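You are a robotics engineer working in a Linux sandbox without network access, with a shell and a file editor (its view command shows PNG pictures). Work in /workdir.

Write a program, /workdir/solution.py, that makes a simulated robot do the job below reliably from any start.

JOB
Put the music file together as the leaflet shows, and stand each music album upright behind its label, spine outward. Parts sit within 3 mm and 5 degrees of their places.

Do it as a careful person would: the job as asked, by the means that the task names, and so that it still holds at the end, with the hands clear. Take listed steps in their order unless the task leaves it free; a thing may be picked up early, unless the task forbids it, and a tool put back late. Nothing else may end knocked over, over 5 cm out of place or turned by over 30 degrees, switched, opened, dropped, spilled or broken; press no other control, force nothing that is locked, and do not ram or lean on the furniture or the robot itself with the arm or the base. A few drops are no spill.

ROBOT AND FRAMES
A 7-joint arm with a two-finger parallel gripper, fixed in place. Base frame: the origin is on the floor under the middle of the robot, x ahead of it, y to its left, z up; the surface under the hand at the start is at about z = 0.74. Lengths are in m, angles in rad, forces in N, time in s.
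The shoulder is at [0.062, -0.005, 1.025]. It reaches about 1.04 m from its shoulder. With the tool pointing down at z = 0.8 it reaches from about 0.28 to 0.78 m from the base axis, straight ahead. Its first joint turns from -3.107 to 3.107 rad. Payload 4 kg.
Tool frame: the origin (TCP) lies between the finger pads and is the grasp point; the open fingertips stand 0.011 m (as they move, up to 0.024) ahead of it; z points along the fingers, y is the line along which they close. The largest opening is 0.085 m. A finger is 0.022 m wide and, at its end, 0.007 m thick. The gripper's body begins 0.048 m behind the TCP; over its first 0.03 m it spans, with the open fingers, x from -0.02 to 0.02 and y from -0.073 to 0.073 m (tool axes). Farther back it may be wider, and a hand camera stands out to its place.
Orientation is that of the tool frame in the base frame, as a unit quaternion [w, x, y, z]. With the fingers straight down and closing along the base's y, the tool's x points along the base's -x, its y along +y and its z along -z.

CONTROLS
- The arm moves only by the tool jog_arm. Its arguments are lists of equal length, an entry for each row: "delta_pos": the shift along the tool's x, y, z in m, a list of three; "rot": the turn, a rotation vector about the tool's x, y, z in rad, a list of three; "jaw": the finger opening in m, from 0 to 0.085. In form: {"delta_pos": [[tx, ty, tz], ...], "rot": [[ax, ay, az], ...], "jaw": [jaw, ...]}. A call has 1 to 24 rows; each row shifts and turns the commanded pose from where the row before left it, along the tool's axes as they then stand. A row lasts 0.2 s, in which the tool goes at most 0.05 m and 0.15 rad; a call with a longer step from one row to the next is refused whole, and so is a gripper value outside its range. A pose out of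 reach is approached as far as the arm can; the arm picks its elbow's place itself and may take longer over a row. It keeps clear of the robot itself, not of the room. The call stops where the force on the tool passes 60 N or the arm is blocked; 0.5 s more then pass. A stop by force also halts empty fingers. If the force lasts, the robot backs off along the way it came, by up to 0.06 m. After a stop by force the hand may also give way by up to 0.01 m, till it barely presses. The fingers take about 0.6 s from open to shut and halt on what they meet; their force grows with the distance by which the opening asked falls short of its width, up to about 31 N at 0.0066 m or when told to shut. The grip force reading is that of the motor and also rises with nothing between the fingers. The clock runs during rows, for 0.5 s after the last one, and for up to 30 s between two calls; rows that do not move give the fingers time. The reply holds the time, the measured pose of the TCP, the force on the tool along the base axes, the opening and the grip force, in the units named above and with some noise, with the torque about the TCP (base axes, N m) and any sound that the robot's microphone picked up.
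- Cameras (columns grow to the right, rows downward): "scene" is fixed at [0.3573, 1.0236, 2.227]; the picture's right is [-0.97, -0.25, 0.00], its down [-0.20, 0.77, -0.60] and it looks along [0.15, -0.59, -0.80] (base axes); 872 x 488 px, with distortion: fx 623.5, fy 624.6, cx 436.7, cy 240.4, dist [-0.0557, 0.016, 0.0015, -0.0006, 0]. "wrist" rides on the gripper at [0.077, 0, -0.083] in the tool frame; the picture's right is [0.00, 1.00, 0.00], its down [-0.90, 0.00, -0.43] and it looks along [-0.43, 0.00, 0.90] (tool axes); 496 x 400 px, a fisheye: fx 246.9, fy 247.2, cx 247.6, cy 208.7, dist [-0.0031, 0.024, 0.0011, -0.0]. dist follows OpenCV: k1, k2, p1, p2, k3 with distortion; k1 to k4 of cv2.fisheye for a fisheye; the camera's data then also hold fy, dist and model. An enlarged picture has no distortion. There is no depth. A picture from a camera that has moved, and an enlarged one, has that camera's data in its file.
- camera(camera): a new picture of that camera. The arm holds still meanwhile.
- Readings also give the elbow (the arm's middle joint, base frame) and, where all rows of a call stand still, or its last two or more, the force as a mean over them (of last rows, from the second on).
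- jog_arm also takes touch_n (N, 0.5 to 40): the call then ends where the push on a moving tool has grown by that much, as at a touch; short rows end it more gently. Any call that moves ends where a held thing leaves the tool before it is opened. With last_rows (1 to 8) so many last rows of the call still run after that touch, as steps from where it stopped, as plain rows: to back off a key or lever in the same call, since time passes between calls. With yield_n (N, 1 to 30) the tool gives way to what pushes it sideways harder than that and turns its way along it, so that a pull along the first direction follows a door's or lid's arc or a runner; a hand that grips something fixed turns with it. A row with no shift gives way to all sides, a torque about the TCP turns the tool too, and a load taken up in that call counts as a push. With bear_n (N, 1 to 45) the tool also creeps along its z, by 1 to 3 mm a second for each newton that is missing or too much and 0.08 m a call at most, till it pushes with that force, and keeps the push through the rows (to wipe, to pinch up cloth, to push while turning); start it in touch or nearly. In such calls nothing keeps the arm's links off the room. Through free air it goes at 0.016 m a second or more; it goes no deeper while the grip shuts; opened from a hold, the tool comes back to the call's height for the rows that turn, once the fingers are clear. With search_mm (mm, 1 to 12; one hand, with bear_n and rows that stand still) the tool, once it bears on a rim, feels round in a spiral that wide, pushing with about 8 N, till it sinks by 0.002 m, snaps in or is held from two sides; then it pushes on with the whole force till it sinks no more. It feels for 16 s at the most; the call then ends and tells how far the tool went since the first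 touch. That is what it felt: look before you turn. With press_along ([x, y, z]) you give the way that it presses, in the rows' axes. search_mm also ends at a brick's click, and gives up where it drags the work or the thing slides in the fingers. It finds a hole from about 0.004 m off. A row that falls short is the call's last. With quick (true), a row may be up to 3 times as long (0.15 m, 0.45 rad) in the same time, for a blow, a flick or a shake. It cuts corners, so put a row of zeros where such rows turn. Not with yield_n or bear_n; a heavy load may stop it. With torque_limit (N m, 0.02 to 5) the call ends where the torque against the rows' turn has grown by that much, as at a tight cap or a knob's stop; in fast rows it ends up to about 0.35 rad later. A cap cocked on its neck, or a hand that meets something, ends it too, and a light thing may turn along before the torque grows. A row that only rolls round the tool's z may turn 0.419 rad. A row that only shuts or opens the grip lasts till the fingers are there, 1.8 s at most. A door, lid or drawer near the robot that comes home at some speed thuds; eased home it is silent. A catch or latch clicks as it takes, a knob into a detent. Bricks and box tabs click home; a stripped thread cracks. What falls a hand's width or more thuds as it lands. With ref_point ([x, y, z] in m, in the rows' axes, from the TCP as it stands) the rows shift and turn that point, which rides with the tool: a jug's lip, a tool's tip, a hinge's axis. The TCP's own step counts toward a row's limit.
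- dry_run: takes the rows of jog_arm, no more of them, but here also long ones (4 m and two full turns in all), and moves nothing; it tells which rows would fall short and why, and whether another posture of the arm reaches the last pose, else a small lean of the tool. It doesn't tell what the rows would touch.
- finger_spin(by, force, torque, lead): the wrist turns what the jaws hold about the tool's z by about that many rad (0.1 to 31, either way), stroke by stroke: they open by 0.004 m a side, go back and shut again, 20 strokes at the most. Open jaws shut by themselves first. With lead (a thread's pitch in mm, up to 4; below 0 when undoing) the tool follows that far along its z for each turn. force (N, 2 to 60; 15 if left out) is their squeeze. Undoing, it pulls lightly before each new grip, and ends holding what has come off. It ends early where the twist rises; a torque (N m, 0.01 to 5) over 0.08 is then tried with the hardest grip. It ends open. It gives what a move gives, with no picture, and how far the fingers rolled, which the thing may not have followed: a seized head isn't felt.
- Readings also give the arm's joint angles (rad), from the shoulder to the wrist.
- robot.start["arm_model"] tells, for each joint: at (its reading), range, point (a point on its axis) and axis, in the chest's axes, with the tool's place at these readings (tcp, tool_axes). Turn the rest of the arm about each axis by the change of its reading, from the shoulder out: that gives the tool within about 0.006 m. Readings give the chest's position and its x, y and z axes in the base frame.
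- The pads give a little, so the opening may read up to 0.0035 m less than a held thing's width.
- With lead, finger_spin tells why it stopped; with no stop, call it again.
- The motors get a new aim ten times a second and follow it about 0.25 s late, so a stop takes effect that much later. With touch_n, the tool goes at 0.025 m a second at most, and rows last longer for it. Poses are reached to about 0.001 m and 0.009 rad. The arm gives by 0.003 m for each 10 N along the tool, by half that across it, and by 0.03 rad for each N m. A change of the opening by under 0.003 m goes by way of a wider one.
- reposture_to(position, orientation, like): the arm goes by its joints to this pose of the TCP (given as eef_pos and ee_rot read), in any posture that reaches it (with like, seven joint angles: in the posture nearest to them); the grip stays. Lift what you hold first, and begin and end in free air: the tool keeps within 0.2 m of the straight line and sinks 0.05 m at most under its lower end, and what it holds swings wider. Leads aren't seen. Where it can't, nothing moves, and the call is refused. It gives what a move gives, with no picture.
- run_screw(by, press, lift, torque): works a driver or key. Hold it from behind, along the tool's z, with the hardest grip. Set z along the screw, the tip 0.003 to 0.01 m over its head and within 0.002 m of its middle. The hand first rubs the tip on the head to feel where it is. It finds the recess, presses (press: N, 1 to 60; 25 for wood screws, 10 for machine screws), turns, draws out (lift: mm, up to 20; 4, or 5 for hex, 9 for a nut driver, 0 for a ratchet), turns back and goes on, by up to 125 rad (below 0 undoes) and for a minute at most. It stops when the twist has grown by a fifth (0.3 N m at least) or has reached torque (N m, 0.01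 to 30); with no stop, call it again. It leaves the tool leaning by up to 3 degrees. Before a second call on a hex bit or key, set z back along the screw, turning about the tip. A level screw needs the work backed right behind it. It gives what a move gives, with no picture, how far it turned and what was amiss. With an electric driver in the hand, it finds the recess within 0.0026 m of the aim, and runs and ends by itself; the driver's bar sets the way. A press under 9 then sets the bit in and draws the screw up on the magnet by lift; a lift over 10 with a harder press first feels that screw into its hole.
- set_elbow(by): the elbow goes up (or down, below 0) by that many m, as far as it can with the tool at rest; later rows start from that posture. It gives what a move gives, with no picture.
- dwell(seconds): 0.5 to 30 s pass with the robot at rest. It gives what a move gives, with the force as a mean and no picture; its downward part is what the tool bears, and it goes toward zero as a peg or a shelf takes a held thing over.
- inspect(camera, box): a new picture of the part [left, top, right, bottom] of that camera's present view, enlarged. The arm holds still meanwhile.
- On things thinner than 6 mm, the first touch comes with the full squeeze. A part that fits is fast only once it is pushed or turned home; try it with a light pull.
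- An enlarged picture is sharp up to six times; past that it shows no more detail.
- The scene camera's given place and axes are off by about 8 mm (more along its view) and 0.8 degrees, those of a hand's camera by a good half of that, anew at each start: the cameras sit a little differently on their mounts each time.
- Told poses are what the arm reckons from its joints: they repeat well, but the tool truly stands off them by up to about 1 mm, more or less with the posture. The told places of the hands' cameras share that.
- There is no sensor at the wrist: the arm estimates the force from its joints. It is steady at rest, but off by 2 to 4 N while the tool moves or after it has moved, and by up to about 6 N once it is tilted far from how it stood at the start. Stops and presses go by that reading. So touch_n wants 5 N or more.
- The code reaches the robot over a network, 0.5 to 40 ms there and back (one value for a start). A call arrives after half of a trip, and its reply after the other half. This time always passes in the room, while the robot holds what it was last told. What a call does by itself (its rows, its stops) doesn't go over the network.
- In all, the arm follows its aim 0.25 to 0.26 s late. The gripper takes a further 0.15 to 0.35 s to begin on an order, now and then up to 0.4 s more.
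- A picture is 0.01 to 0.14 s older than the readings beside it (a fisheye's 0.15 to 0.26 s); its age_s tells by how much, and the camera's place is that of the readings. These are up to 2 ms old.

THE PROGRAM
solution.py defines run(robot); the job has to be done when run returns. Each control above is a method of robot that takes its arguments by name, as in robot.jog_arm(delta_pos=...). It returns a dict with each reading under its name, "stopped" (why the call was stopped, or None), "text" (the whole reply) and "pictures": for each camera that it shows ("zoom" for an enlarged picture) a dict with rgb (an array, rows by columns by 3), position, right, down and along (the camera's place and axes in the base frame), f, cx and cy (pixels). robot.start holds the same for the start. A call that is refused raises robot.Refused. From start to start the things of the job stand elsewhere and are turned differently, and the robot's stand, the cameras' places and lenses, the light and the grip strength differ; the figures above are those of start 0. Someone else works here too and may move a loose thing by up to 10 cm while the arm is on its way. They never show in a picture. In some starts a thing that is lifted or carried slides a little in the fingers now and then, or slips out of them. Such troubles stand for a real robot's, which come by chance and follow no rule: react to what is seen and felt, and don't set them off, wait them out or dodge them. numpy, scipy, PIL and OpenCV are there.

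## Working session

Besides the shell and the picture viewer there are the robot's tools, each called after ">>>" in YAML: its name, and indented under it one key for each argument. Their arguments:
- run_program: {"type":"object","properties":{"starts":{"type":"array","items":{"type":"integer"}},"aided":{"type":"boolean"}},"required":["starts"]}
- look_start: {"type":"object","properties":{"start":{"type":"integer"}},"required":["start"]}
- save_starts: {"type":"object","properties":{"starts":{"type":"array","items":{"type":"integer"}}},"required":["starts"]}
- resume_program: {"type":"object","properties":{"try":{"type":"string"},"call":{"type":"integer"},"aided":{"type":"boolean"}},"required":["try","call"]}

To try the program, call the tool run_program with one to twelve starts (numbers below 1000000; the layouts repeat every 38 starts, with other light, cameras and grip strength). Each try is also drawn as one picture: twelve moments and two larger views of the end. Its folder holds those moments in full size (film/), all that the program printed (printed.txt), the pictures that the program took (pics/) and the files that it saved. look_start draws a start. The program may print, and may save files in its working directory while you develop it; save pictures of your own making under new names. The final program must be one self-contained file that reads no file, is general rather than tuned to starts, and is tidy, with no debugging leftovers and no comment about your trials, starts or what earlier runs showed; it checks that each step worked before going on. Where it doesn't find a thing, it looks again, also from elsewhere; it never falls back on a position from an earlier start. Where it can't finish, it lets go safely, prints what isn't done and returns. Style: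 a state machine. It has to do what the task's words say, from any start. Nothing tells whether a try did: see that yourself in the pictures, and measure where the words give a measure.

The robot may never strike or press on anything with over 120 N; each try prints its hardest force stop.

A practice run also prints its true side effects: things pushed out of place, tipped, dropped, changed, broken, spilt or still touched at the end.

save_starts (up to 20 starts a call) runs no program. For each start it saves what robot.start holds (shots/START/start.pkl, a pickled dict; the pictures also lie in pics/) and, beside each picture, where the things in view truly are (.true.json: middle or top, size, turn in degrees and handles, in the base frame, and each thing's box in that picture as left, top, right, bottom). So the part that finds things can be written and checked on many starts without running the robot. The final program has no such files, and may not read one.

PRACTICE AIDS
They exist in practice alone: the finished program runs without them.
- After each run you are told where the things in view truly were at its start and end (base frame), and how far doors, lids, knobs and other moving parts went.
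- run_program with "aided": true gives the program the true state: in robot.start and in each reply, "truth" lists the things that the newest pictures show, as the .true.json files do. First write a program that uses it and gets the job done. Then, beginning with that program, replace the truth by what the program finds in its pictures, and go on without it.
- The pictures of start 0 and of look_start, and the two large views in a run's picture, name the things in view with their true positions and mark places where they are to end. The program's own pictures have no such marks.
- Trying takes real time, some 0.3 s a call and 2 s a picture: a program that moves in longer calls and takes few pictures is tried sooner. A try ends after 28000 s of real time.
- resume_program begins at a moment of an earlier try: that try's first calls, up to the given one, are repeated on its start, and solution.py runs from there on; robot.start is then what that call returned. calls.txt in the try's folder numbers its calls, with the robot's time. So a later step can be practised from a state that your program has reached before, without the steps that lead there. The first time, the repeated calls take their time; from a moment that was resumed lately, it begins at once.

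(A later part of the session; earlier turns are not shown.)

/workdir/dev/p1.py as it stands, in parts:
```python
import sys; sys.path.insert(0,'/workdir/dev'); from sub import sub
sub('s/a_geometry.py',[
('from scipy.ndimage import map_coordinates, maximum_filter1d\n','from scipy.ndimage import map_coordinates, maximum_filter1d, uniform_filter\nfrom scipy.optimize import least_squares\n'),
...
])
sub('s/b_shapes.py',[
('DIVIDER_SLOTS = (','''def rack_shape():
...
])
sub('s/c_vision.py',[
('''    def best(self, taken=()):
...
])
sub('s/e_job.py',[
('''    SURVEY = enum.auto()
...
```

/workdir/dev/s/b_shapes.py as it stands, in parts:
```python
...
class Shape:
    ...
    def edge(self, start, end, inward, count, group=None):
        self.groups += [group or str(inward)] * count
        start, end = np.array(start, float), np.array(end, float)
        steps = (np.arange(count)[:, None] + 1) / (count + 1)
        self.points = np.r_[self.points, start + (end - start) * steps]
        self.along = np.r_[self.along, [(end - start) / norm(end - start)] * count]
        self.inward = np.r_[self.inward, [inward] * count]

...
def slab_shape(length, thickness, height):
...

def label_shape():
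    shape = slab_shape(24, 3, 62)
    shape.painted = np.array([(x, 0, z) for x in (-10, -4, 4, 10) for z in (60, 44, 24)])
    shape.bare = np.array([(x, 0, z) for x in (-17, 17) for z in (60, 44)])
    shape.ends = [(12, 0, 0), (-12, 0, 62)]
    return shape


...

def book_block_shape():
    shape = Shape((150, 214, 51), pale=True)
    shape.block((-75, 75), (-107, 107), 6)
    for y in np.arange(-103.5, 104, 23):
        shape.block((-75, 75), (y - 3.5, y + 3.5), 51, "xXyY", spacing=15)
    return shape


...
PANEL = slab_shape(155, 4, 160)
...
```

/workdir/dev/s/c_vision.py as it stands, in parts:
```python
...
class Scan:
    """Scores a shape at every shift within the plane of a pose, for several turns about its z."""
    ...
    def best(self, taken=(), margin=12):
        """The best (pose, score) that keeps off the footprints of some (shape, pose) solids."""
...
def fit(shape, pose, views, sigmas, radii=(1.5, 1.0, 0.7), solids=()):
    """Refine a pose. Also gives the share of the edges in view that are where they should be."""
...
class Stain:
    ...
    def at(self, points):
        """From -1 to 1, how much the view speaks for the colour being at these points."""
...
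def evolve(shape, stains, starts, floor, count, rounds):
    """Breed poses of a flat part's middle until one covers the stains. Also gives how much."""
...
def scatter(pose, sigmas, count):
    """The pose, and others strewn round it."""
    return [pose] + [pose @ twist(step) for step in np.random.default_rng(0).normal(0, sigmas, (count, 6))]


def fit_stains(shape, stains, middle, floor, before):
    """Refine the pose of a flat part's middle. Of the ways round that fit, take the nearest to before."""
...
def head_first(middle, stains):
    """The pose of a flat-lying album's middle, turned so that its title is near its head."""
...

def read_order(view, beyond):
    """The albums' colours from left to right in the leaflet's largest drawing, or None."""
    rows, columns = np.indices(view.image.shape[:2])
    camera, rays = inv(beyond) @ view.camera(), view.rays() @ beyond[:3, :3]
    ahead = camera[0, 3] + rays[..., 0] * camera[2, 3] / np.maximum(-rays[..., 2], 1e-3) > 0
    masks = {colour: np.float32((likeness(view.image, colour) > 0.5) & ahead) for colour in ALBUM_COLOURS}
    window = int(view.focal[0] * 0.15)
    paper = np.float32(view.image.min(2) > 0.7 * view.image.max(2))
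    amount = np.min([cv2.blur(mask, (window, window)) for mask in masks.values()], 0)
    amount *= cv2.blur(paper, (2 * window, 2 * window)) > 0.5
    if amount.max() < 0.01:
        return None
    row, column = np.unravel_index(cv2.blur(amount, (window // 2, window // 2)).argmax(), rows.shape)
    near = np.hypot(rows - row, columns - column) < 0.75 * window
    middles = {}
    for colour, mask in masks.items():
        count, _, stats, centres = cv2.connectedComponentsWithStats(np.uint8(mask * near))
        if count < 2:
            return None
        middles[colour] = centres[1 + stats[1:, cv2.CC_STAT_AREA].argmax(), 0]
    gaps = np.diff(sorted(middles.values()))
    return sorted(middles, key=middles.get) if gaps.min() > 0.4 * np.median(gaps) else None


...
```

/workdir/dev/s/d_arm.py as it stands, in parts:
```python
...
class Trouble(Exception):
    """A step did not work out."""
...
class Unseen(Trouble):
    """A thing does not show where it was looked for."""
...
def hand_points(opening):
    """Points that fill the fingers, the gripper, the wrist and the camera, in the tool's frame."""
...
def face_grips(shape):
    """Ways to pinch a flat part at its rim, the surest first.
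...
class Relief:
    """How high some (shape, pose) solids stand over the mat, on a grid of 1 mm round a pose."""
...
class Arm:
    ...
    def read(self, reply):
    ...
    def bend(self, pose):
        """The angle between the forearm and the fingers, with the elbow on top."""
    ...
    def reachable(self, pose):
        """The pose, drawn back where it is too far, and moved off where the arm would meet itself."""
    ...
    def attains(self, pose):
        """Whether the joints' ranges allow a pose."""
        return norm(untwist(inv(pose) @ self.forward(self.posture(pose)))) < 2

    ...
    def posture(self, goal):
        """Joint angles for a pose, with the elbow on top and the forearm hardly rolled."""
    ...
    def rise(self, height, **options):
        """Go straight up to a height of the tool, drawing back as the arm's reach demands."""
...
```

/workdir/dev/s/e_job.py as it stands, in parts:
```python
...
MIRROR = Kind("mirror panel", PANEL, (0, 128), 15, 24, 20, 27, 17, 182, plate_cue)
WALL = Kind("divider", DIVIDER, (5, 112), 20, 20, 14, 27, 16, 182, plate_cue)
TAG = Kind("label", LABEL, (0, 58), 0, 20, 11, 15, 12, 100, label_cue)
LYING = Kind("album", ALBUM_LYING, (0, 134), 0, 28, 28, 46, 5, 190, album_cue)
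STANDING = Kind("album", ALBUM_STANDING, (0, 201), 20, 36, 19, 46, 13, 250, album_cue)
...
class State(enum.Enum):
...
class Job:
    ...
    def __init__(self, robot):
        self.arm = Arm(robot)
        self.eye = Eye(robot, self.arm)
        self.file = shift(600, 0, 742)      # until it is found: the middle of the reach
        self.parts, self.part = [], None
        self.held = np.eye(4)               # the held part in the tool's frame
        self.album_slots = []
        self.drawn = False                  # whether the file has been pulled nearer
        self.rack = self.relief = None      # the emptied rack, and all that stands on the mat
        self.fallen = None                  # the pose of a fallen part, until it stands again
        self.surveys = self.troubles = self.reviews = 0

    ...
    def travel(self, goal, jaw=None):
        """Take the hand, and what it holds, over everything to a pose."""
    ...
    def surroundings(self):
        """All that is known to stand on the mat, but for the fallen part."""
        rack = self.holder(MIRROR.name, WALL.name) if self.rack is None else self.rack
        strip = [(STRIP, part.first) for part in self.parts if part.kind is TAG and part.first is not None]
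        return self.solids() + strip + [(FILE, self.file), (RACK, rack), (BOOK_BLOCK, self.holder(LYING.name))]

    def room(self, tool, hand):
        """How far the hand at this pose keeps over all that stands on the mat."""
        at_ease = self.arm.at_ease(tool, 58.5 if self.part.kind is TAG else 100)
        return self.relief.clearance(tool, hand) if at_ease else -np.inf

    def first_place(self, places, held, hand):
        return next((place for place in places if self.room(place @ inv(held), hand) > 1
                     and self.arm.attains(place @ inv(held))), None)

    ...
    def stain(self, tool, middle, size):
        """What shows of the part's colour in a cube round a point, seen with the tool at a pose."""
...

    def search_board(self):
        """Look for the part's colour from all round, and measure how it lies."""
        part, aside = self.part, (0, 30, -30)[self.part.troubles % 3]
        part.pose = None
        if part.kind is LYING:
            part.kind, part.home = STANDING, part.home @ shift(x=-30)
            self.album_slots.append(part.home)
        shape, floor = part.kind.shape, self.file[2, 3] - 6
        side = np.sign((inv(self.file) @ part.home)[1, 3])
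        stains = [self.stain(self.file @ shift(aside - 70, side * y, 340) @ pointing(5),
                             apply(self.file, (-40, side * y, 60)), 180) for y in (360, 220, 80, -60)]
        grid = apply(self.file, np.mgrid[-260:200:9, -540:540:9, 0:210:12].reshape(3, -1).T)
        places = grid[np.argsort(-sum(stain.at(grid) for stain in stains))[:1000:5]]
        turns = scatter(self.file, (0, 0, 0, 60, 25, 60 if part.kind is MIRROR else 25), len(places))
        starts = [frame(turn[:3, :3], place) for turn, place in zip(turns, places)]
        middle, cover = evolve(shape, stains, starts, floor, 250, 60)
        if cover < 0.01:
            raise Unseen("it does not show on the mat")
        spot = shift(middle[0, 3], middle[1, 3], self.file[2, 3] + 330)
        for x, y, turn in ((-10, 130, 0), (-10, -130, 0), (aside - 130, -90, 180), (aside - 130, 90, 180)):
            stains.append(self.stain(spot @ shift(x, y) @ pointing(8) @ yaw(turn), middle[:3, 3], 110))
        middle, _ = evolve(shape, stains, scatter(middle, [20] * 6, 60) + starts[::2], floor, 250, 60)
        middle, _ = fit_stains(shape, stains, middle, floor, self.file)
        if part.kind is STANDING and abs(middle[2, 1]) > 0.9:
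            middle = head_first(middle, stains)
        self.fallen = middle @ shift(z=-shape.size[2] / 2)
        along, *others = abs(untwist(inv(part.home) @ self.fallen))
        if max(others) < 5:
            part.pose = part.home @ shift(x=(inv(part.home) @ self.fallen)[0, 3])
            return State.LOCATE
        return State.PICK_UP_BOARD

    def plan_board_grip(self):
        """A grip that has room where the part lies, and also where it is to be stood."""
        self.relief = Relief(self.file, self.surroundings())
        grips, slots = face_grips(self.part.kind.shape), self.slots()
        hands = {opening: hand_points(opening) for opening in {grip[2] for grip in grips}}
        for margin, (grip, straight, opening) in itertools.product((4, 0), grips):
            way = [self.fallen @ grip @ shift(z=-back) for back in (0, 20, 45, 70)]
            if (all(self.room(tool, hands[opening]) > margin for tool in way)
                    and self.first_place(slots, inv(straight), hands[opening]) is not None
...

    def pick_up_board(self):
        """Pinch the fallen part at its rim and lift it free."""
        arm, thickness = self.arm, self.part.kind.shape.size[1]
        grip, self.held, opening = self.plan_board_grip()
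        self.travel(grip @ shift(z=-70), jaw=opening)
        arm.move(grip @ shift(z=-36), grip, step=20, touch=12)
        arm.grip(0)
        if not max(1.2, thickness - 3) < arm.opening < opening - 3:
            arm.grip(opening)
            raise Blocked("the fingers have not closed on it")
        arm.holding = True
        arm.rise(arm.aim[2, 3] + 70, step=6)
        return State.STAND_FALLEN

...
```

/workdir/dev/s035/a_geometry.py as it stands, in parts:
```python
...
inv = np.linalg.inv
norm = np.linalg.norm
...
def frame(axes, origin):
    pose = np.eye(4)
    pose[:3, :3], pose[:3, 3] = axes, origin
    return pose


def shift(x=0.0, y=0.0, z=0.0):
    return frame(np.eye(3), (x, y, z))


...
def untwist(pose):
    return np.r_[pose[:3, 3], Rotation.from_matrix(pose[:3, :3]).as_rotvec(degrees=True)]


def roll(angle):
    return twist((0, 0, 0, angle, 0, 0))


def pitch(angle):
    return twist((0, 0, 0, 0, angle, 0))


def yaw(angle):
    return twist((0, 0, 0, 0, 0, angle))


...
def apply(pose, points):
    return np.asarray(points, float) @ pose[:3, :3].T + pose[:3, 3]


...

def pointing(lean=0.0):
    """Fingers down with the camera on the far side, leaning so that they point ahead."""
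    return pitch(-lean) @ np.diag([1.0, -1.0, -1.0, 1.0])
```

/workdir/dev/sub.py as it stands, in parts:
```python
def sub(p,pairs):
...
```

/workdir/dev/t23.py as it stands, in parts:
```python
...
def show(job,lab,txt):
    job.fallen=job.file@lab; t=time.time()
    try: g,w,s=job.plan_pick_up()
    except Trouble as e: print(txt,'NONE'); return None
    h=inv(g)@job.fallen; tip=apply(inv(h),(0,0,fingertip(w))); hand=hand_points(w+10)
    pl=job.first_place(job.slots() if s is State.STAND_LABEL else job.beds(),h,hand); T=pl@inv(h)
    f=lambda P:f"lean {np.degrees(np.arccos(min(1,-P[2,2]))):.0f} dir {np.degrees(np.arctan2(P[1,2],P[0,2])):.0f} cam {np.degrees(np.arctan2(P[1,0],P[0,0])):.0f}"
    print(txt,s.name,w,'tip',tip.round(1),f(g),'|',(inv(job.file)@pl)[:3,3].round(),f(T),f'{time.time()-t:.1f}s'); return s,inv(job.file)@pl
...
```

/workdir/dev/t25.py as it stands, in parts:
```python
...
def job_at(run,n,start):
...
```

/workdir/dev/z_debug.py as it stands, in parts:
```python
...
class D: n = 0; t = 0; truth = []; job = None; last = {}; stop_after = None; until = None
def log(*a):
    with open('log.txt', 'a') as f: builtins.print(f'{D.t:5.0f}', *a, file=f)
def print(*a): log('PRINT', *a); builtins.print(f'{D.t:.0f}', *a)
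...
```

```bash
cd /workdir/dev; python3 - <<'E'
from sub import sub
f='s/b_shapes.py' if 'def book_block_shape' in open('s/b_shapes.py').read() else 's/a_geometry.py'
sub(f,[
("""def label_shape():""","""def framed_shape(length, thickness, height):
    shape = slab_shape(length, thickness, height)
    for x, y in itertools.product((-length / 2, length / 2), (-thickness / 2, thickness / 2)):
        shape.edge((x, y, 0), (x, y, height), (-np.sign(x), 0, 0), 16)
    return shape


def label_shape():"""),
])
sub('s/c_vision.py',[
('''def read_order(''','''def fit_on_edge(shape, views, colour, around, solids):
    """The pose of a plate that stands on edge and leans, and the share of its edges that show."""
    scans = (Scan(shape, around @ shift(z=dz), views, (90, 170), np.arange(-12, 13, 1.5), 1, colour, solids)
             for dz in range(-12, 36, 4))
    pose, _ = max((scan.best() for scan in scans), key=lambda found: found[1])
    pose, _ = fit(shape, pose, views, (3, 3, 3, 0, 3, 2), (2, 1.5, 1), solids)
    framed, top = framed_shape(*shape.size), shift(z=shape.size[2])
    guesses = [pose @ shift(x) @ top @ roll(lean) @ inv(top)
               for x in range(-20, 21, 4) for lean in range(-28, 29, 4)]
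    return max((fit(framed, guess, views, (3, 3, 3, 2, 2, 1), (2, 1.2), solids) for guess in guesses),
               key=lambda found: found[1])


def read_order('''),
])
sub('s/e_job.py',[
(('''    def search_board(self):''','''    def pick_up_board'''),
'''    def search_board(self):
        """Look for the part from all round, and measure how it lies."""
        part, aside = self.part, (0, 30, -30)[self.part.troubles % 3]
        part.pose = None
        if part.kind is LYING:
            part.kind, part.home = STANDING, part.home @ shift(x=-30)
            self.album_slots.append(part.home)
        side = np.sign((inv(self.file) @ part.home)[1, 3])
        stains = [self.stain(self.file @ shift(aside - 70, side * y, 340) @ pointing(5),
                             apply(self.file, (-40, side * y, 60)), 180) for y in (360, 220, 80, -60)]
        pose, support = None, 0
        if part.kind is MIRROR:     # among the dividers it takes on their colour
            pose, support = fit_on_edge(PANEL, [stain.view for stain in stains[:3]], part.colour,
                                        self.file @ shift(-30, side * 230), self.surroundings())
        self.fallen = pose if support > 0.78 else self.trace_colour(stains, aside)
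        offset = untwist(inv(part.home) @ self.fallen)
        if abs(offset[1:]).max() < 5:
            part.pose = part.home @ shift(x=offset[0])
            return State.LOCATE
        return State.PICK_UP_BOARD

    def trace_colour(self, stains, aside):
        """The pose in which the part covers its colour, in these views and in some closer ones."""
        part, floor = self.part, self.file[2, 3] - 6
        shape = part.kind.shape
        grid = apply(self.file, np.mgrid[-240:200:9, -540:540:9, 0:210:12].reshape(3, -1).T)
        places = grid[np.argsort(-sum(stain.at(grid) for stain in stains))[:1000:5]]
        turns = scatter(self.file, (0, 0, 0, 60, 25, 60 if part.kind is MIRROR else 25), len(places))
        starts = [frame(turn[:3, :3], place) for turn, place in zip(turns, places)]
        middle, cover = evolve(shape, stains, starts, floor, 250, 60)
        x, y, _ = (inv(self.file) @ middle)[:3, 3]
        if cover < 0.01 or x < -240 or side_of(y) != side_of((inv(self.file) @ part.home)[1, 3]) and abs(y) > 260:
            raise Unseen("it does not show on the mat")
        spot = shift(middle[0, 3], middle[1, 3], self.file[2, 3] + 330)
        for x, y, turn in ((-10, 130, 0), (-10, -130, 0), (aside - 130, -90, 180), (aside - 130, 90, 180)):
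            stains.append(self.stain(spot @ shift(x, y) @ pointing(8) @ yaw(turn), middle[:3, 3], 110))
        middle, _ = evolve(shape, stains, scatter(middle, [20] * 6, 60) + starts[::2], floor, 250, 60)
        middle, cover = fit_stains(shape, stains, middle, floor, self.file)
        if cover < 0.03:
            raise Unseen("what shows on the mat is not it")
        if part.kind is STANDING and abs(middle[2, 1]) > 0.9:
            middle = head_first(middle, stains)
        return middle @ shift(z=-shape.size[2] / 2)

    def plan_board_grip(self):
        """A grip that has room where the part lies and where it is to stand, and has not just failed."""
        self.relief = Relief(self.file, self.surroundings())
        grips, slots = face_grips(self.part.kind.shape), self.slots()
        hands = {opening: hand_points(opening) for opening in {grip[2] for grip in grips}}
        for margin, (grip, straight, opening) in itertools.product((4, 0), grips):
            way = [self.fallen @ grip @ shift(z=-back) for back in (0, 20, 45, 70)]
            if (all(self.room(tool, hands[opening]) > margin for tool in way)
                    and all(unlike(way[0], failed) for failed in self.failed_grips)
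                    and self.first_place(slots, inv(straight), hands[opening]) is not None
                    and self.arm.attains(way[0]) and self.arm.attains(way[-1])):
                return way[0], inv(straight), opening
        self.failed_grips.clear()
        raise Trouble("the fingers have no room round it")

'''),
('''        if cover < 0.01 or x < -240 or side_of(y) != side_of((inv(self.file) @ part.home)[1, 3]) and abs(y) > 260:
''','''        if cover < 0.01 or x < -240:
'''),
('''        x, y, _ = (inv(self.file) @ middle)[:3, 3]
        if cover < 0.01 or x < -240:
''','''        if cover < 0.01 or (inv(self.file) @ middle)[0, 3] < -240:
'''),
('''        self.travel(grip @ shift(z=-70), jaw=opening)
''','''        self.failed_grips.append(grip)
        self.travel(grip @ shift(z=-70), jaw=opening)
'''),
('''        arm.holding = True
        arm.rise(arm.aim[2, 3] + 70, step=6)
''','''        arm.holding, self.failed_grips = True, []
        arm.rise(arm.aim[2, 3] + 70, step=6)
'''),
('''        self.surveys = self.troubles''','''        self.failed_grips = []              # the tool's poses in vain tries to pick it up
        self.surveys = self.troubles'''),
])
sub('s/a_geometry.py',[
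('''def pointing(''','''def unlike(a, b):
    """Whether two poses differ by more than about a finger's length, or a slight turn."""
    return norm(untwist(inv(a) @ b) / np.repeat((45, 14), 3)) > 1


def pointing('''),
])
E
cat x/r6.py; cat > x/b2.py <<'E'
def random_drops(j):
    if not hasattr(D, 'rng'): D.rng = np.random.default_rng(int(j.eye.first.image.sum()) % 1000003 + 1); D.mode = D.rng.choice(['panel', 'wall', 'both', 'albums'], p=[0.25, 0.3, 0.1, 0.35]); D.plan = {}; log('MODE', D.mode)
    p = j.part
    if p.kind is TAG or p.kind is LYING or getattr(p, 'tests', 0) or D.state != 'CARRY': return None
    key = id(p), p.kind
    if key not in D.plan:
        y = abs((inv(j.file) @ p.home)[1, 3]); r = D.rng
        chance = {MIRROR: 1.0 * (D.mode in ('panel', 'both')), WALL: 0.75 * (D.mode in ('wall', 'both')), STANDING: 0.7}[p.kind]
        D.plan[key] = None if r.random() > chance else ('z', r.uniform(70, p.kind.carried - 10)) if r.random() < 0.3 else ('y', r.uniform(30, y))
    return D.plan[key]
D.drops = random_drops
E
./build.sh "$(cat x/b2.py)"; cd ..; python3 - <<'E'
exec(open('/workdir/dev/t25.py').read().split("if __name__")[0])
job=job_at('032_start66',138,'66'); a=job.arm; print(a.upper_arm,a.forearm)
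for P in (shift(602,-8,1140)@pitch(7)@pointing(), shift(480,0,1130)@pointing(20),shift(620,0,1226)@pointing(0),shift(620,-300,1226)@pointing(90),shift(500,330,1037)@pointing(8)@yaw(180)):
    Q=a.reachable(P); print(a.bend(P).round(),np.degrees(a.posture(P)[5]).round(),Q[:3,3],a.bend(Q).round(),a.posture(Q))
E
```

```text
def stop(job): D.until = lambda j, s: s.name == 'CHOOSE' and j.part.done
def lost(job): job.arm.holding = False; job.arm.jaw = 20; job.part.pose = None; job.part.dropped = True
def drops(*seq):
    def f(job): D.drops = lambda j: seq[getattr(j.part, 'tests', 0)] if getattr(j.part, 'tests', 0) < len(seq) else None
    return f
RESUME = [('032_start63', 250, 65, 'SEARCH_BOARD', stop, lost), ('032_start66', 582, 138, 'SEARCH_BOARD', stop, lost)]
2120 solution.py
420.7685824773518 314.4178907123448
118.0 116.0 [ 560.   -8. 1140.] 110.0 [-0.02  0.58  0.    0.76  0.    1.92  0.02]
65.0 65.0 [ 480.    0. 1130.] 65.0 [-0.    0.   -0.    1.65 -0.    1.14  0.  ]
132.0 116.0 [ 476.    0. 1226.] 110.0 [-0.    0.29  0.    0.93  0.    1.92  0.  ]
60.0 -60.0 [ 620. -300. 1226.] 60.0 [-0.88  0.35 -0.    1.89  1.1  -1.04 -0.78]
75.0 75.0 [ 500.  330. 1037.] 75.0 [0.69 0.51 0.   1.22 0.09 1.31 2.43]
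```

>>> run_program:
  starts: [41,46,48,50,53,55,58,60,63,66,67,93]
  aided: true

```text
start 41: the program ran to its end; ended at 1203 s after 700 calls; force stops 0; side effects: none; picture: runs/036_start41/film.png
truly, at the start (base frame, m): mirror panel middle [0.585, 0.438, 0.833], turned 0.0 degrees; file divider middle [0.585, 0.398, 0.815], turned -90.0 degrees; file divider middle [0.585, 0.358, 0.815], turned -90.0 degrees; file divider middle [0.585, 0.318, 0.815], turned -90.0 degrees; file divider middle [0.585, 0.278, 0.815], turned -90.0 degrees; file label middle [0.42, 0.312, 0.784], turned -90.0 degrees; music album middle [0.555, -0.165, 0.827], turned -90.0 degrees; file label middle [0.42, 0.456, 0.784], turned -90.0 degrees; music album middle [0.555, -0.257, 0.827], turned -90.0 degrees; file label middle [0.42, 0.264, 0.784], turned -90.0 degrees; music album middle [0.555, -0.119, 0.827], turned -90.0 degrees; file label middle [0.42, 0.408, 0.784], turned -90.0 degrees; music album middle [0.555, -0.211, 0.827], turned -90.0 degrees; file label middle [0.42, 0.36, 0.784], turned -90.0 degrees; music album middle [0.555, -0.073, 0.827], turned -90.0 degrees; music file middle [0.574, 0.1, 0.818], turned -90.0 degrees
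truly, at the end (base frame, m): mirror panel middle [0.696, 0.323, 0.968], turned 90.0 degrees; file divider middle [0.596, 0.448, 0.803], turned -90.0 degrees; file divider middle [0.589, 0.36, 0.815], turned -90.0 degrees; file divider middle [0.586, 0.321, 0.815], turned -90.0 degrees; file divider middle [0.586, 0.277, 0.815], turned -90.0 degrees; file label middle [0.421, 0.312, 0.784], turned -90.0 degrees; music album middle [0.555, -0.165, 0.827], turned -90.0 degrees; file label middle [0.421, 0.456, 0.784], turned -90.0 degrees; music album middle [0.555, -0.257, 0.827], turned -90.0 degrees; file label middle [0.421, 0.264, 0.784], turned -90.0 degrees; music album middle [0.555, -0.119, 0.827], turned -90.0 degrees; file label middle [0.421, 0.408, 0.784], turned -90.0 degrees; music album middle [0.555, -0.211, 0.827], turned -90.0 degrees; file label middle [0.421, 0.36, 0.784], turned -90.0 degrees; music album middle [0.555, -0.073, 0.827], turned -90.0 degrees; music file middle [0.613, 0.324, 0.947], turned -90.0 degrees
186 carry (pink divider): the part left the fingers
400 stand_fallen (pink divider): it does not go into its holder
529 stand_fallen (pink divider): it does not go into its holder
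650 stand_fallen (pink divider): it does not go into its holder
774 stand_fallen (pink divider): it does not go into its holder
892 stand_fallen (pink divider): it does not go into its holder
1011 stand_fallen (pink divider): it does not go into its holder
1058 carry (pink divider): test
1143 stand_fallen (pink divider): the arm fell short
1149 stand_fallen (pink divider): the arm fell short
1154 stand_fallen (pink divider): the arm fell short
1160 stand_fallen (pink divider): the arm fell short
1165 stand_fallen (pink divider): the arm fell short
1170 stand_fallen (pink divider): the arm fell short
1176 stand_fallen (pink divider): the arm fell short
1181 stand_fallen (pink divider): the arm fell short
1187 stand_fallen (pink divider): the arm fell short
1192 stand_fallen (pink divider): the arm fell short
1198 stand_fallen (pink divider): the arm fell short
1198 Not done: pink divider, pink divider, pink divider, pink divider, green label, yellow label, purple label, red label, blue label, green album, yellow album, purple album, red album, blue album

start 46: the program ran to its end; ended at 858 s after 639 calls; force stops 0; side effects: none; picture: runs/036_start46/film.png
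truly, at the start (base frame, m): mirror panel middle [0.585, 0.338, 0.833], turned 0.0 degrees; file divider middle [0.585, 0.299, 0.815], turned -90.0 degrees; file divider middle [0.585, 0.259, 0.815], turned -90.0 degrees; file divider middle [0.585, 0.219, 0.815], turned -90.0 degrees; file divider middle [0.585, 0.179, 0.815], turned -90.0 degrees; file label middle [0.42, 0.212, 0.784], turned -90.0 degrees; music album middle [0.555, -0.265, 0.827], turned -90.0 degrees; file label middle [0.42, 0.356, 0.784], turned -90.0 degrees; music album middle [0.555, -0.357, 0.827], turned -90.0 degrees; file label middle [0.42, 0.164, 0.784], turned -90.0 degrees; music album middle [0.555, -0.219, 0.827], turned -90.0 degrees; file label middle [0.42, 0.308, 0.784], turned -90.0 degrees; music album middle [0.555, -0.311, 0.827], turned -90.0 degrees; file label middle [0.42, 0.26, 0.784], turned -90.0 degrees; music album middle [0.555, -0.173, 0.827], turned -90.0 degrees; label strip middle [0.42, 0.26, 0.757], turned 0.0 degrees
truly, at the end (base frame, m): mirror panel middle [0.657, 0.001, 0.839], turned 90.0 degrees; file divider middle [0.574, 0.016, 0.821], turned -90.0 degrees; file divider middle [0.575, -0.016, 0.821], turned -90.0 degrees; file divider middle [0.575, -0.048, 0.821], turned -90.0 degrees; file divider middle [0.576, 0.048, 0.821], turned -90.0 degrees; file label middle [0.489, 0.064, 0.826], turned -91.0 degrees; music album middle [0.555, -0.265, 0.827], turned -90.0 degrees; file label middle [0.489, 0.032, 0.826], turned -90.0 degrees; music album middle [0.555, -0.357, 0.827], turned -90.0 degrees; file label middle [0.419, 0.207, 0.765], turned -23.0 degrees; music album middle [0.555, -0.219, 0.827], turned -90.0 degrees; file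 label middle [0.489, -0.032, 0.826], turned -90.0 degrees; music album middle [0.555, -0.311, 0.827], turned -90.0 degrees; file label middle [0.489, -0.064, 0.826], turned -90.0 degrees; music album middle [0.555, -0.173, 0.827], turned -90.0 degrees; label strip middle [0.419, 0.26, 0.757], turned 0.0 degrees
125 carry (copper mirror panel): test
451 grasp (pink divider): it has slid too far in the fingers
680 grasp (purple label): the part left the fingers
693 grasp (purple label): the fingers have not closed on it
705 grasp (purple label): the fingers have not closed on it
717 grasp (purple label): the fingers have not closed on it
730 grasp (purple label): the fingers have not closed on it
742 grasp (purple label): the fingers have not closed on it
754 grasp (purple label): the fingers have not closed on it
767 grasp (purple label): the fingers have not closed on it
780 grasp (purple label): the fingers have not closed on it
792 grasp (purple label): the fingers have not closed on it
805 grasp (purple label): the fingers have not closed on it
818 grasp (purple label): the fingers have not closed on it
830 grasp (purple label): the fingers have not closed on it
842 grasp (purple label): the fingers have not closed on it
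855 grasp (purple label): the fingers have not closed on it
855 Not done: purple label, green album, yellow album, purple album, red album, blue album

start 48: the program ran to its end; ended at 1345 s after 705 calls; force stops 0; side effects: music file tipped; picture: runs/036_start48/film.png
truly, at the start (base frame, m): mirror panel middle [0.635, 0.338, 0.833], turned 0.0 degrees; file divider middle [0.635, 0.298, 0.815], turned -90.0 degrees; file divider middle [0.635, 0.258, 0.815], turned -90.0 degrees; file divider middle [0.635, 0.218, 0.815], turned -90.0 degrees; file divider middle [0.635, 0.178, 0.815], turned -90.0 degrees; file label middle [0.47, 0.212, 0.784], turned -90.0 degrees; music album middle [0.605, -0.265, 0.827], turned -90.0 degrees; file label middle [0.47, 0.356, 0.784], turned -90.0 degrees; music album middle [0.605, -0.357, 0.827], turned -90.0 degrees; file label middle [0.47, 0.164, 0.784], turned -90.0 degrees; music album middle [0.605, -0.219, 0.827], turned -90.0 degrees; file label middle [0.47, 0.308, 0.784], turned -90.0 degrees; music album middle [0.605, -0.311, 0.827], turned -90.0 degrees; file label middle [0.47, 0.26, 0.784], turned -90.0 degrees; music album middle [0.605, -0.173, 0.827], turned -90.0 degrees; book block middle [0.605, -0.265, 0.772], turned -90.0 degrees
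truly, at the end (base frame, m): mirror panel middle [0.63, -0.013, 0.829], turned -11.0 degrees; file divider middle [0.705, 0.215, 0.815], turned -89.0 degrees; file divider middle [0.701, 0.175, 0.815], turned -89.0 degrees; file divider middle [0.606, 0.225, 0.832], turned -89.0 degrees; file divider middle [0.685, 0.217, 0.84], turned -89.0 degrees; file label middle [0.47, 0.211, 0.784], turned -90.0 degrees; music album middle [0.605, -0.266, 0.827], turned -90.0 degrees; file label middle [0.47, 0.355, 0.784], turned -90.0 degrees; music album middle [0.605, -0.358, 0.827], turned -90.0 degrees; file label middle [0.47, 0.163, 0.784], turned -90.0 degrees; music album middle [0.605, -0.22, 0.827], turned -90.0 degrees; file label middle [0.47, 0.307, 0.784], turned -90.0 degrees; music album middle [0.605, -0.312, 0.827], turned -90.0 degrees; file label middle [0.47, 0.259, 0.784], turned -90.0 degrees; music album middle [0.605, -0.174, 0.827], turned -90.0 degrees; music file middle [0.562, 0.041, 0.83], turned -164.0 degrees
185 carry (pink divider): the part left the fingers
265 stand_fallen (pink divider): the arm fell short
266 stand_fallen (pink divider): the part left the fingers
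283 search_board (pink divider): it does not show on the mat
310 locate (pink divider): it is not where it was
340 locate (pink divider): stopped in row 4: the held thing left the tool; the commanded pose is now the measured one
358 carry (pink divider): the file does not show
360 carry (pink divider): the file does not show
407 carry (pink divider): the part left the fingers
478 pick_up_board (pink divider): the fingers have not closed on it
553 pick_up_board (pink divider): the fingers have not closed on it
621 pick_up_board (pink divider): stopped in row 1: the held thing left the tool; the commanded pose is now the measured one
693 pick_up_board (pink divider): stopped in row 4: the force on the tool changed by as much as was asked; the commanded pose now lies on the row's line, as far along as the tool got
766 pick_up_board (pink divider): stopped in row 4: the force on the tool changed by as much as was asked; the commanded pose now lies on the row's line, as far along as the tool got
833 pick_up_board (pink divider): stopped in row 1: the force on the tool changed by as much as was asked; the commanded pose now lies on the row's line, as far along as the tool got
914 pick_up_board (pink divider): the arm fell short
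915 withdraw (pink divider): the arm fell short
960 pick_up_board (pink divider): the fingers have no room round it
1198 stand_fallen (pink divider): it does not go into its holder
1340 stand_fallen (pink divider): it does not go into its holder
1340 Not done: pink divider, pink divider, pink divider, pink divider, green label, yellow label, purple label, red label, blue label, green album, yellow album, purple album, red album, blue album

start 50: the program ran to its end; ended at 1105 s after 490 calls; force stops 0; side effects: none; picture: runs/036_start50/film.png
truly, at the start (base frame, m): mirror panel middle [0.685, 0.338, 0.833], turned 0.0 degrees; file divider middle [0.685, 0.299, 0.815], turned -90.0 degrees; file divider middle [0.685, 0.259, 0.815], turned -90.0 degrees; file divider middle [0.685, 0.219, 0.815], turned -90.0 degrees; file divider middle [0.685, 0.179, 0.815], turned -90.0 degrees; file label middle [0.52, 0.212, 0.784], turned -90.0 degrees; music album middle [0.655, -0.265, 0.827], turned -90.0 degrees; file label middle [0.52, 0.356, 0.784], turned -90.0 degrees; music album middle [0.655, -0.357, 0.827], turned -90.0 degrees; file label middle [0.52, 0.164, 0.784], turned -90.0 degrees; music album middle [0.655, -0.219, 0.827], turned -90.0 degrees; file label middle [0.52, 0.308, 0.784], turned -90.0 degrees; music album middle [0.655, -0.311, 0.827], turned -90.0 degrees; file label middle [0.52, 0.26, 0.784], turned -90.0 degrees; music album middle [0.655, -0.173, 0.827], turned -90.0 degrees; label strip middle [0.52, 0.26, 0.757], turned 0.0 degrees
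truly, at the end (base frame, m): mirror panel middle [0.654, 0.393, 0.766], turned 0.0 degrees; file divider middle [0.686, 0.298, 0.815], turned -92.0 degrees; file divider middle [0.685, 0.258, 0.815], turned -92.0 degrees; file divider middle [0.683, 0.218, 0.815], turned -92.0 degrees; file divider middle [0.682, 0.178, 0.815], turned -92.0 degrees; file label middle [0.52, 0.212, 0.784], turned -90.0 degrees; music album middle [0.655, -0.265, 0.827], turned -90.0 degrees; file label middle [0.52, 0.356, 0.784], turned -90.0 degrees; music album middle [0.655, -0.357, 0.827], turned -90.0 degrees; file label middle [0.52, 0.164, 0.784], turned -90.0 degrees; music album middle [0.655, -0.219, 0.827], turned -90.0 degrees; file label middle [0.52, 0.308, 0.784], turned -90.0 degrees; music album middle [0.655, -0.311, 0.827], turned -90.0 degrees; file label middle [0.52, 0.26, 0.784], turned -90.0 degrees; music album middle [0.655, -0.173, 0.827], turned -90.0 degrees; panel block middle [0.685, 0.258, 0.762], turned -93.0 degrees
140 grasp (copper mirror panel): it does not show in the fingers as it should
157 carry (copper mirror panel): test
238 pick_up_board (copper mirror panel): the fingers have not closed on it
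328 pick_up_board (copper mirror panel): the fingers have not closed on it
413 pick_up_board (copper mirror panel): the fingers have not closed on it
472 search_board (copper mirror panel): what shows on the mat is not it
505 locate (copper mirror panel): it is not where it was
588 pick_up_board (copper mirror panel): the fingers have not closed on it
647 search_board (copper mirror panel): what shows on the mat is not it
688 locate (copper mirror panel): it is not where it was
766 pick_up_board (copper mirror panel): the fingers have not closed on it
849 pick_up_board (copper mirror panel): the fingers have not closed on it
941 pick_up_board (copper mirror panel): the fingers have not closed on it
1025 pick_up_board (copper mirror panel): the fingers have not closed on it
1102 pick_up_board (copper mirror panel): the fingers have not closed on it
1102 Not done: copper mirror panel, pink divider, pink divider, pink divider, pink divider, green label, yellow label, purple label, red label, blue label, green album, yellow album, purple album, red album, blue album

start 53: the program ran to its end; ended at 1461 s after 966 calls; force stops 0; side effects: none; picture: runs/036_start53/film.png
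truly, at the start (base frame, m): mirror panel middle [0.585, 0.388, 0.833], turned 0.0 degrees; file divider middle [0.585, 0.348, 0.815], turned -90.0 degrees; file divider middle [0.585, 0.308, 0.815], turned -90.0 degrees; file divider middle [0.585, 0.268, 0.815], turned -90.0 degrees; file divider middle [0.585, 0.228, 0.815], turned -90.0 degrees; file label middle [0.42, 0.262, 0.784], turned -90.0 degrees; music album middle [0.555, -0.215, 0.827], turned -90.0 degrees; file label middle [0.42, 0.406, 0.784], turned -90.0 degrees; music album middle [0.555, -0.307, 0.827], turned -90.0 degrees; file label middle [0.42, 0.214, 0.784], turned -90.0 degrees; music album middle [0.555, -0.169, 0.827], turned -90.0 degrees; file label middle [0.42, 0.358, 0.784], turned -90.0 degrees; music album middle [0.555, -0.261, 0.827], turned -90.0 degrees; file label middle [0.42, 0.31, 0.784], turned -90.0 degrees; music album middle [0.555, -0.123, 0.827], turned -90.0 degrees; label strip middle [0.42, 0.31, 0.757], turned 0.0 degrees
truly, at the end (base frame, m): mirror panel middle [0.657, 0.051, 0.839], turned 90.0 degrees; file divider middle [0.574, 0.099, 0.821], turned -90.0 degrees; file divider middle [0.575, 0.003, 0.821], turned -90.0 degrees; file divider middle [0.576, 0.035, 0.821], turned -90.0 degrees; file divider middle [0.575, 0.066, 0.821], turned -90.0 degrees; file label middle [0.489, 0.114, 0.826], turned -90.0 degrees; music album middle [0.563, -0.215, 0.827], turned -91.0 degrees; file label middle [0.489, 0.082, 0.826], turned -90.0 degrees; music album middle [0.574, 0.081, 0.864], turned -90.0 degrees; file label middle [0.489, 0.05, 0.826], turned -90.0 degrees; music album middle [0.555, -0.169, 0.827], turned -90.0 degrees; file label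 middle [0.489, 0.018, 0.826], turned -90.0 degrees; music album middle [0.574, 0.019, 0.864], turned -90.0 degrees; file label middle [0.489, -0.014, 0.826], turned -90.0 degrees; music album middle [0.553, -0.122, 0.827], turned -90.0 degrees; book block middle [0.555, -0.215, 0.772], turned -90.0 degrees
682 carry (yellow album): test
696 search_board (yellow album): it does not show on the mat
839 carry (red album): test
914 pick_up_board (red album): the arm fell short
992 pick_up_board (red album): the arm fell short
1177 grasp (green album): it does not show in the fingers as it should
1197 grasp (green album): it does not show in the fingers as it should
1217 grasp (green album): it does not show in the fingers as it should
1238 grasp (green album): it does not show in the fingers as it should
1257 grasp (green album): it does not show in the fingers as it should
1278 grasp (green album): it does not show in the fingers as it should
1299 grasp (green album): it does not show in the fingers as it should
1319 grasp (green album): it does not show in the fingers as it should
1339 grasp (green album): it does not show in the fingers as it should
1359 grasp (green album): it does not show in the fingers as it should
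1379 grasp (green album): it does not show in the fingers as it should
1399 grasp (green album): it does not show in the fingers as it should
1418 grasp (green album): it does not show in the fingers as it should
1438 grasp (green album): it does not show in the fingers as it should
1458 grasp (green album): it does not show in the fingers as it should
1458 Not done: green album, purple album, blue album

start 55: the program ran to its end; ended at 1839 s after 813 calls; force stops 0; side effects: file divider was dropped, not set down; file divider was dropped, not set down; file divider was dropped, not set down; picture: runs/036_start55/film.png
truly, at the start (base frame, m): mirror panel middle [0.535, 0.288, 0.833], turned 0.0 degrees; file divider middle [0.535, 0.248, 0.815], turned -90.0 degrees; file divider middle [0.535, 0.208, 0.815], turned -90.0 degrees; file divider middle [0.535, 0.168, 0.815], turned -90.0 degrees; file divider middle [0.535, 0.128, 0.815], turned -90.0 degrees; file label middle [0.37, 0.162, 0.784], turned -90.0 degrees; music album middle [0.505, -0.315, 0.827], turned -90.0 degrees; file label middle [0.37, 0.306, 0.784], turned -90.0 degrees; music album middle [0.505, -0.407, 0.827], turned -90.0 degrees; file label middle [0.37, 0.114, 0.784], turned -90.0 degrees; music album middle [0.505, -0.269, 0.827], turned -90.0 degrees; file label middle [0.37, 0.258, 0.784], turned -90.0 degrees; music album middle [0.505, -0.361, 0.827], turned -90.0 degrees; file label middle [0.37, 0.21, 0.784], turned -90.0 degrees; music album middle [0.505, -0.223, 0.827], turned -90.0 degrees; label strip middle [0.37, 0.21, 0.757], turned 0.0 degrees
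truly, at the end (base frame, m): mirror panel middle [0.569, 0.026, 0.839], turned -93.0 degrees; file divider middle [0.49, 0.079, 0.821], turned -93.0 degrees; file divider middle [0.489, 0.046, 0.821], turned -93.0 degrees; file divider middle [0.483, 0.068, 0.837], turned -96.0 degrees; file divider middle [0.534, 0.126, 0.815], turned -91.0 degrees; file label middle [0.37, 0.162, 0.784], turned -90.0 degrees; music album middle [0.505, -0.315, 0.827], turned -90.0 degrees; file label middle [0.37, 0.306, 0.784], turned -90.0 degrees; music album middle [0.505, -0.407, 0.827], turned -90.0 degrees; file label middle [0.37, 0.114, 0.784], turned -90.0 degrees; music album middle [0.505, -0.269, 0.827], turned -90.0 degrees; file label middle [0.37, 0.258, 0.784], turned -90.0 degrees; music album middle [0.505, -0.361, 0.827], turned -90.0 degrees; file label middle [0.37, 0.21, 0.784], turned -90.0 degrees; music album middle [0.505, -0.223, 0.827], turned -90.0 degrees; music file middle [0.487, 0.03, 0.818], turned -93.0 degrees
186 carry (pink divider): test
361 carry (pink divider): test
623 carry (pink divider): test
706 pick_up_board (pink divider): the fingers have not closed on it
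792 pick_up_board (pink divider): the fingers have not closed on it
879 stand_fallen (pink divider): the part left the fingers
963 pick_up_board (pink divider): stopped in row 3: the force on the tool changed by as much as was asked; the commanded pose now lies on the row's line, as far along as the tool got
1049 pick_up_board (pink divider): stopped in row 4: the force on the tool changed by as much as was asked; the commanded pose now lies on the row's line, as far along as the tool got
1133 pick_up_board (pink divider): stopped in row 4: the force on the tool changed by as much as was asked; the commanded pose now lies on the row's line, as far along as the tool got
1222 pick_up_board (pink divider): stopped in row 4: the force on the tool changed by as much as was asked; the commanded pose now lies on the row's line, as far along as the tool got
1310 pick_up_board (pink divider): stopped in row 4: the force on the tool changed by as much as was asked; the commanded pose now lies on the row's line, as far along as the tool got
1398 pick_up_board (pink divider): stopped in row 4: the force on the tool changed by as much as was asked; the commanded pose now lies on the row's line, as far along as the tool got
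1486 pick_up_board (pink divider): stopped in row 4: the force on the tool changed by as much as was asked; the commanded pose now lies on the row's line, as far along as the tool got
1574 pick_up_board (pink divider): stopped in row 3: the force on the tool changed by as much as was asked; the commanded pose now lies on the row's line, as far along as the tool got
1658 pick_up_board (pink divider): stopped in row 4: the force on the tool changed by as much as was asked; the commanded pose now lies on the row's line, as far along as the tool got
1737 pick_up_board (pink divider): stopped in row 4: the force on the tool changed by as much as was asked; the commanded pose now lies on the row's line, as far along as the tool got
1836 pick_up_board (pink divider): stopped in row 4: the force on the tool changed by as much as was asked; the commanded pose now lies on the row's line, as far along as the tool got
1836 Not done: pink divider, pink divider, green label, yellow label, purple label, red label, blue label, green album, yellow album, purple album, red album, blue album

start 58: the program ran to its end; ended at 459 s after 286 calls; force stops 0; side effects: none; picture: runs/036_start58/film.png
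truly, at the start (base frame, m): mirror panel middle [0.685, 0.288, 0.833], turned 0.0 degrees; file divider middle [0.685, 0.248, 0.815], turned -90.0 degrees; file divider middle [0.685, 0.208, 0.815], turned -90.0 degrees; file divider middle [0.685, 0.168, 0.815], turned -90.0 degrees; file divider middle [0.685, 0.128, 0.815], turned -90.0 degrees; file label middle [0.52, 0.162, 0.784], turned -90.0 degrees; music album middle [0.655, -0.315, 0.827], turned -90.0 degrees; file label middle [0.52, 0.306, 0.784], turned -90.0 degrees; music album middle [0.655, -0.407, 0.827], turned -90.0 degrees; file label middle [0.52, 0.114, 0.784], turned -90.0 degrees; music album middle [0.655, -0.269, 0.827], turned -90.0 degrees; file label middle [0.52, 0.258, 0.784], turned -90.0 degrees; music album middle [0.655, -0.361, 0.827], turned -90.0 degrees; file label middle [0.52, 0.21, 0.784], turned -90.0 degrees; music album middle [0.655, -0.223, 0.827], turned -90.0 degrees; label strip middle [0.52, 0.21, 0.757], turned 0.0 degrees
truly, at the end (base frame, m): mirror panel middle [0.629, 0.242, 0.829], turned 86.0 degrees; file divider middle [0.685, 0.251, 0.815], turned -90.0 degrees; file divider middle [0.686, 0.206, 0.815], turned -90.0 degrees; file divider middle [0.685, 0.168, 0.815], turned -90.0 degrees; file divider middle [0.685, 0.128, 0.815], turned -90.0 degrees; file label middle [0.52, 0.162, 0.784], turned -90.0 degrees; music album middle [0.655, -0.315, 0.827], turned -90.0 degrees; file label middle [0.52, 0.306, 0.784], turned -90.0 degrees; music album middle [0.655, -0.407, 0.827], turned -90.0 degrees; file label middle [0.52, 0.114, 0.784], turned -90.0 degrees; music album middle [0.655, -0.269, 0.827], turned -90.0 degrees; file label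 middle [0.52, 0.258, 0.784], turned -90.0 degrees; music album middle [0.655, -0.361, 0.827], turned -90.0 degrees; file label middle [0.52, 0.21, 0.784], turned -90.0 degrees; music album middle [0.655, -0.223, 0.827], turned -90.0 degrees; music file middle [0.639, -0.05, 0.818], turned -90.0 degrees
139 carry (copper mirror panel): test
179 pick_up_board (copper mirror panel): the arm fell short
182 withdraw (copper mirror panel): the arm fell short
200 search_board (copper mirror panel): it does not show on the mat
229 choose (copper mirror panel): it is nowhere to be seen
234 check (copper mirror panel): it does not show in its place
249 search_board (copper mirror panel): it does not show on the mat
278 choose (copper mirror panel): it is nowhere to be seen
295 search_board (copper mirror panel): it does not show on the mat
330 locate (copper mirror panel): it is not where it was
345 search_board (copper mirror panel): it does not show on the mat
375 choose (copper mirror panel): it is nowhere to be seen
391 search_board (copper mirror panel): it does not show on the mat
429 locate (copper mirror panel): it is not where it was
443 search_board (copper mirror panel): it does not show on the mat
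443 Not done: copper mirror panel, pink divider, pink divider, pink divider, pink divider, green label, yellow label, purple label, red label, blue label, green album, yellow album, purple album, red album, blue album

start 60: the program ran to its end; ended at 1590 s after 706 calls; force stops 0; side effects: none; picture: runs/036_start60/film.png
truly, at the start (base frame, m): mirror panel middle [0.685, 0.388, 0.833], turned 0.0 degrees; file divider middle [0.685, 0.348, 0.815], turned -90.0 degrees; file divider middle [0.685, 0.308, 0.815], turned -90.0 degrees; file divider middle [0.685, 0.268, 0.815], turned -90.0 degrees; file divider middle [0.685, 0.228, 0.815], turned -90.0 degrees; file label middle [0.52, 0.262, 0.784], turned -90.0 degrees; music album middle [0.655, -0.215, 0.827], turned -90.0 degrees; file label middle [0.52, 0.406, 0.784], turned -90.0 degrees; music album middle [0.655, -0.307, 0.827], turned -90.0 degrees; file label middle [0.52, 0.214, 0.784], turned -90.0 degrees; music album middle [0.655, -0.169, 0.827], turned -90.0 degrees; file label middle [0.52, 0.358, 0.784], turned -90.0 degrees; music album middle [0.655, -0.261, 0.827], turned -90.0 degrees; file label middle [0.52, 0.31, 0.784], turned -90.0 degrees; music album middle [0.655, -0.123, 0.827], turned -90.0 degrees; label strip middle [0.52, 0.31, 0.757], turned 0.0 degrees
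truly, at the end (base frame, m): mirror panel middle [0.722, 0.05, 0.839], turned 90.0 degrees; file divider middle [0.641, 0.033, 0.821], turned -90.0 degrees; file divider middle [0.64, 0.001, 0.821], turned -90.0 degrees; file divider middle [0.623, 0.052, 0.855], turned -98.0 degrees; file divider middle [0.684, 0.222, 0.815], turned -91.0 degrees; file label middle [0.52, 0.262, 0.784], turned -90.0 degrees; music album middle [0.655, -0.215, 0.827], turned -90.0 degrees; file label middle [0.52, 0.406, 0.784], turned -90.0 degrees; music album middle [0.655, -0.307, 0.827], turned -90.0 degrees; file label middle [0.52, 0.214, 0.784], turned -90.0 degrees; music album middle [0.655, -0.169, 0.827], turned -90.0 degrees; file label middle [0.52, 0.358, 0.784], turned -90.0 degrees; music album middle [0.655, -0.261, 0.827], turned -90.0 degrees; file label middle [0.52, 0.31, 0.784], turned -90.0 degrees; music album middle [0.655, -0.123, 0.827], turned -90.0 degrees; music file middle [0.639, 0.05, 0.818], turned -90.0 degrees
314 carry (pink divider): the part left the fingers
438 carry (pink divider): test
517 pick_up_board (pink divider): stopped in row 4: the force on the tool changed by as much as was asked; the commanded pose now lies on the row's line, as far along as the tool got
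606 pick_up_board (pink divider): the fingers have not closed on it
694 pick_up_board (pink divider): the fingers have not closed on it
758 pick_up_board (pink divider): the fingers have no room round it
857 pick_up_board (pink divider): the fingers have not closed on it
942 pick_up_board (pink divider): the fingers have not closed on it
1042 pick_up_board (pink divider): the fingers have not closed on it
1126 pick_up_board (pink divider): the fingers have not closed on it
1227 pick_up_board (pink divider): the fingers have not closed on it
1310 pick_up_board (pink divider): the fingers have not closed on it
1397 pick_up_board (pink divider): the fingers have not closed on it
1490 pick_up_board (pink divider): the fingers have not closed on it
1586 pick_up_board (pink divider): the fingers have not closed on it
1586 Not done: pink divider, pink divider, green label, yellow label, purple label, red label, blue label, green album, yellow album, purple album, red album, blue album

start 63: the program ran to its end; ended at 953 s after 653 calls; force stops 0; side effects: none; picture: runs/036_start63/film.png
truly, at the start (base frame, m): mirror panel middle [0.585, 0.388, 0.833], turned 0.0 degrees; file divider middle [0.585, 0.348, 0.815], turned -90.0 degrees; file divider middle [0.585, 0.308, 0.815], turned -90.0 degrees; file divider middle [0.585, 0.268, 0.815], turned -90.0 degrees; file divider middle [0.585, 0.228, 0.815], turned -90.0 degrees; file label middle [0.42, 0.262, 0.784], turned -90.0 degrees; music album middle [0.555, -0.215, 0.827], turned -90.0 degrees; file label middle [0.42, 0.406, 0.784], turned -90.0 degrees; music album middle [0.555, -0.307, 0.827], turned -90.0 degrees; file label middle [0.42, 0.214, 0.784], turned -90.0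 degrees; music album middle [0.555, -0.169, 0.827], turned -90.0 degrees; file label middle [0.42, 0.358, 0.784], turned -90.0 degrees; music album middle [0.555, -0.261, 0.827], turned -90.0 degrees; file label middle [0.42, 0.31, 0.784], turned -90.0 degrees; music album middle [0.555, -0.123, 0.827], turned -90.0 degrees; book block middle [0.555, -0.215, 0.772], turned -90.0 degrees
truly, at the end (base frame, m): mirror panel middle [0.656, 0.051, 0.839], turned 90.0 degrees; file divider middle [0.575, 0.098, 0.821], turned -90.0 degrees; file divider middle [0.575, 0.002, 0.821], turned -90.0 degrees; file divider middle [0.574, 0.066, 0.821], turned -90.0 degrees; file divider middle [0.575, 0.034, 0.821], turned -90.0 degrees; file label middle [0.489, 0.114, 0.826], turned -90.0 degrees; music album middle [0.555, -0.215, 0.827], turned -90.0 degrees; file label middle [0.489, 0.082, 0.826], turned -90.0 degrees; music album middle [0.574, 0.083, 0.864], turned -90.0 degrees; file label middle [0.489, 0.05, 0.826], turned -90.0 degrees; music album middle [0.555, -0.169, 0.827], turned -90.0 degrees; file label middle [0.489, 0.018, 0.826], turned -90.0 degrees; music album middle [0.477, -0.091, 0.852], turned -91.0 degrees; file label middle [0.489, -0.014, 0.826], turned -90.0 degrees; music album middle [0.555, -0.123, 0.827], turned -90.0 degrees
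419 grasp (yellow label): it has slid too far in the fingers
715 grasp (yellow album): it has slid too far in the fingers
844 carry (red album): test
932 stand_fallen (red album): the part left the fingers
935 withdraw (red album): the arm fell short
936 withdraw (red album): the arm fell short
938 withdraw (red album): the arm fell short
939 withdraw (red album): the arm fell short
941 withdraw (red album): the arm fell short
942 withdraw (red album): the arm fell short
944 withdraw (red album): the arm fell short
945 withdraw (red album): the arm fell short
947 withdraw (red album): the arm fell short
948 withdraw (red album): the arm fell short
950 withdraw (red album): the arm fell short
951 withdraw (red album): the arm fell short
953 withdraw (red album): the arm fell short
953 Not done: green album, purple album, red album, blue album

start 66: the program ran to its end; ended at 2564 s after 1569 calls; force stops 0; side effects: none; picture: runs/036_start66/film.png
truly, at the start (base frame, m): mirror panel middle [0.685, 0.338, 0.833], turned 0.0 degrees; file divider middle [0.685, 0.299, 0.815], turned -90.0 degrees; file divider middle [0.685, 0.259, 0.815], turned -90.0 degrees; file divider middle [0.685, 0.219, 0.815], turned -90.0 degrees; file divider middle [0.685, 0.179, 0.815], turned -90.0 degrees; file label middle [0.52, 0.212, 0.784], turned -90.0 degrees; music album middle [0.655, -0.265, 0.827], turned -90.0 degrees; file label middle [0.52, 0.356, 0.784], turned -90.0 degrees; music album middle [0.655, -0.357, 0.827], turned -90.0 degrees; file label middle [0.52, 0.164, 0.784], turned -90.0 degrees; music album middle [0.655, -0.219, 0.827], turned -90.0 degrees; file label middle [0.52, 0.308, 0.784], turned -90.0 degrees; music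 album middle [0.655, -0.311, 0.827], turned -90.0 degrees; file label middle [0.52, 0.26, 0.784], turned -90.0 degrees; music album middle [0.655, -0.173, 0.827], turned -90.0 degrees; label strip middle [0.52, 0.26, 0.757], turned 0.0 degrees
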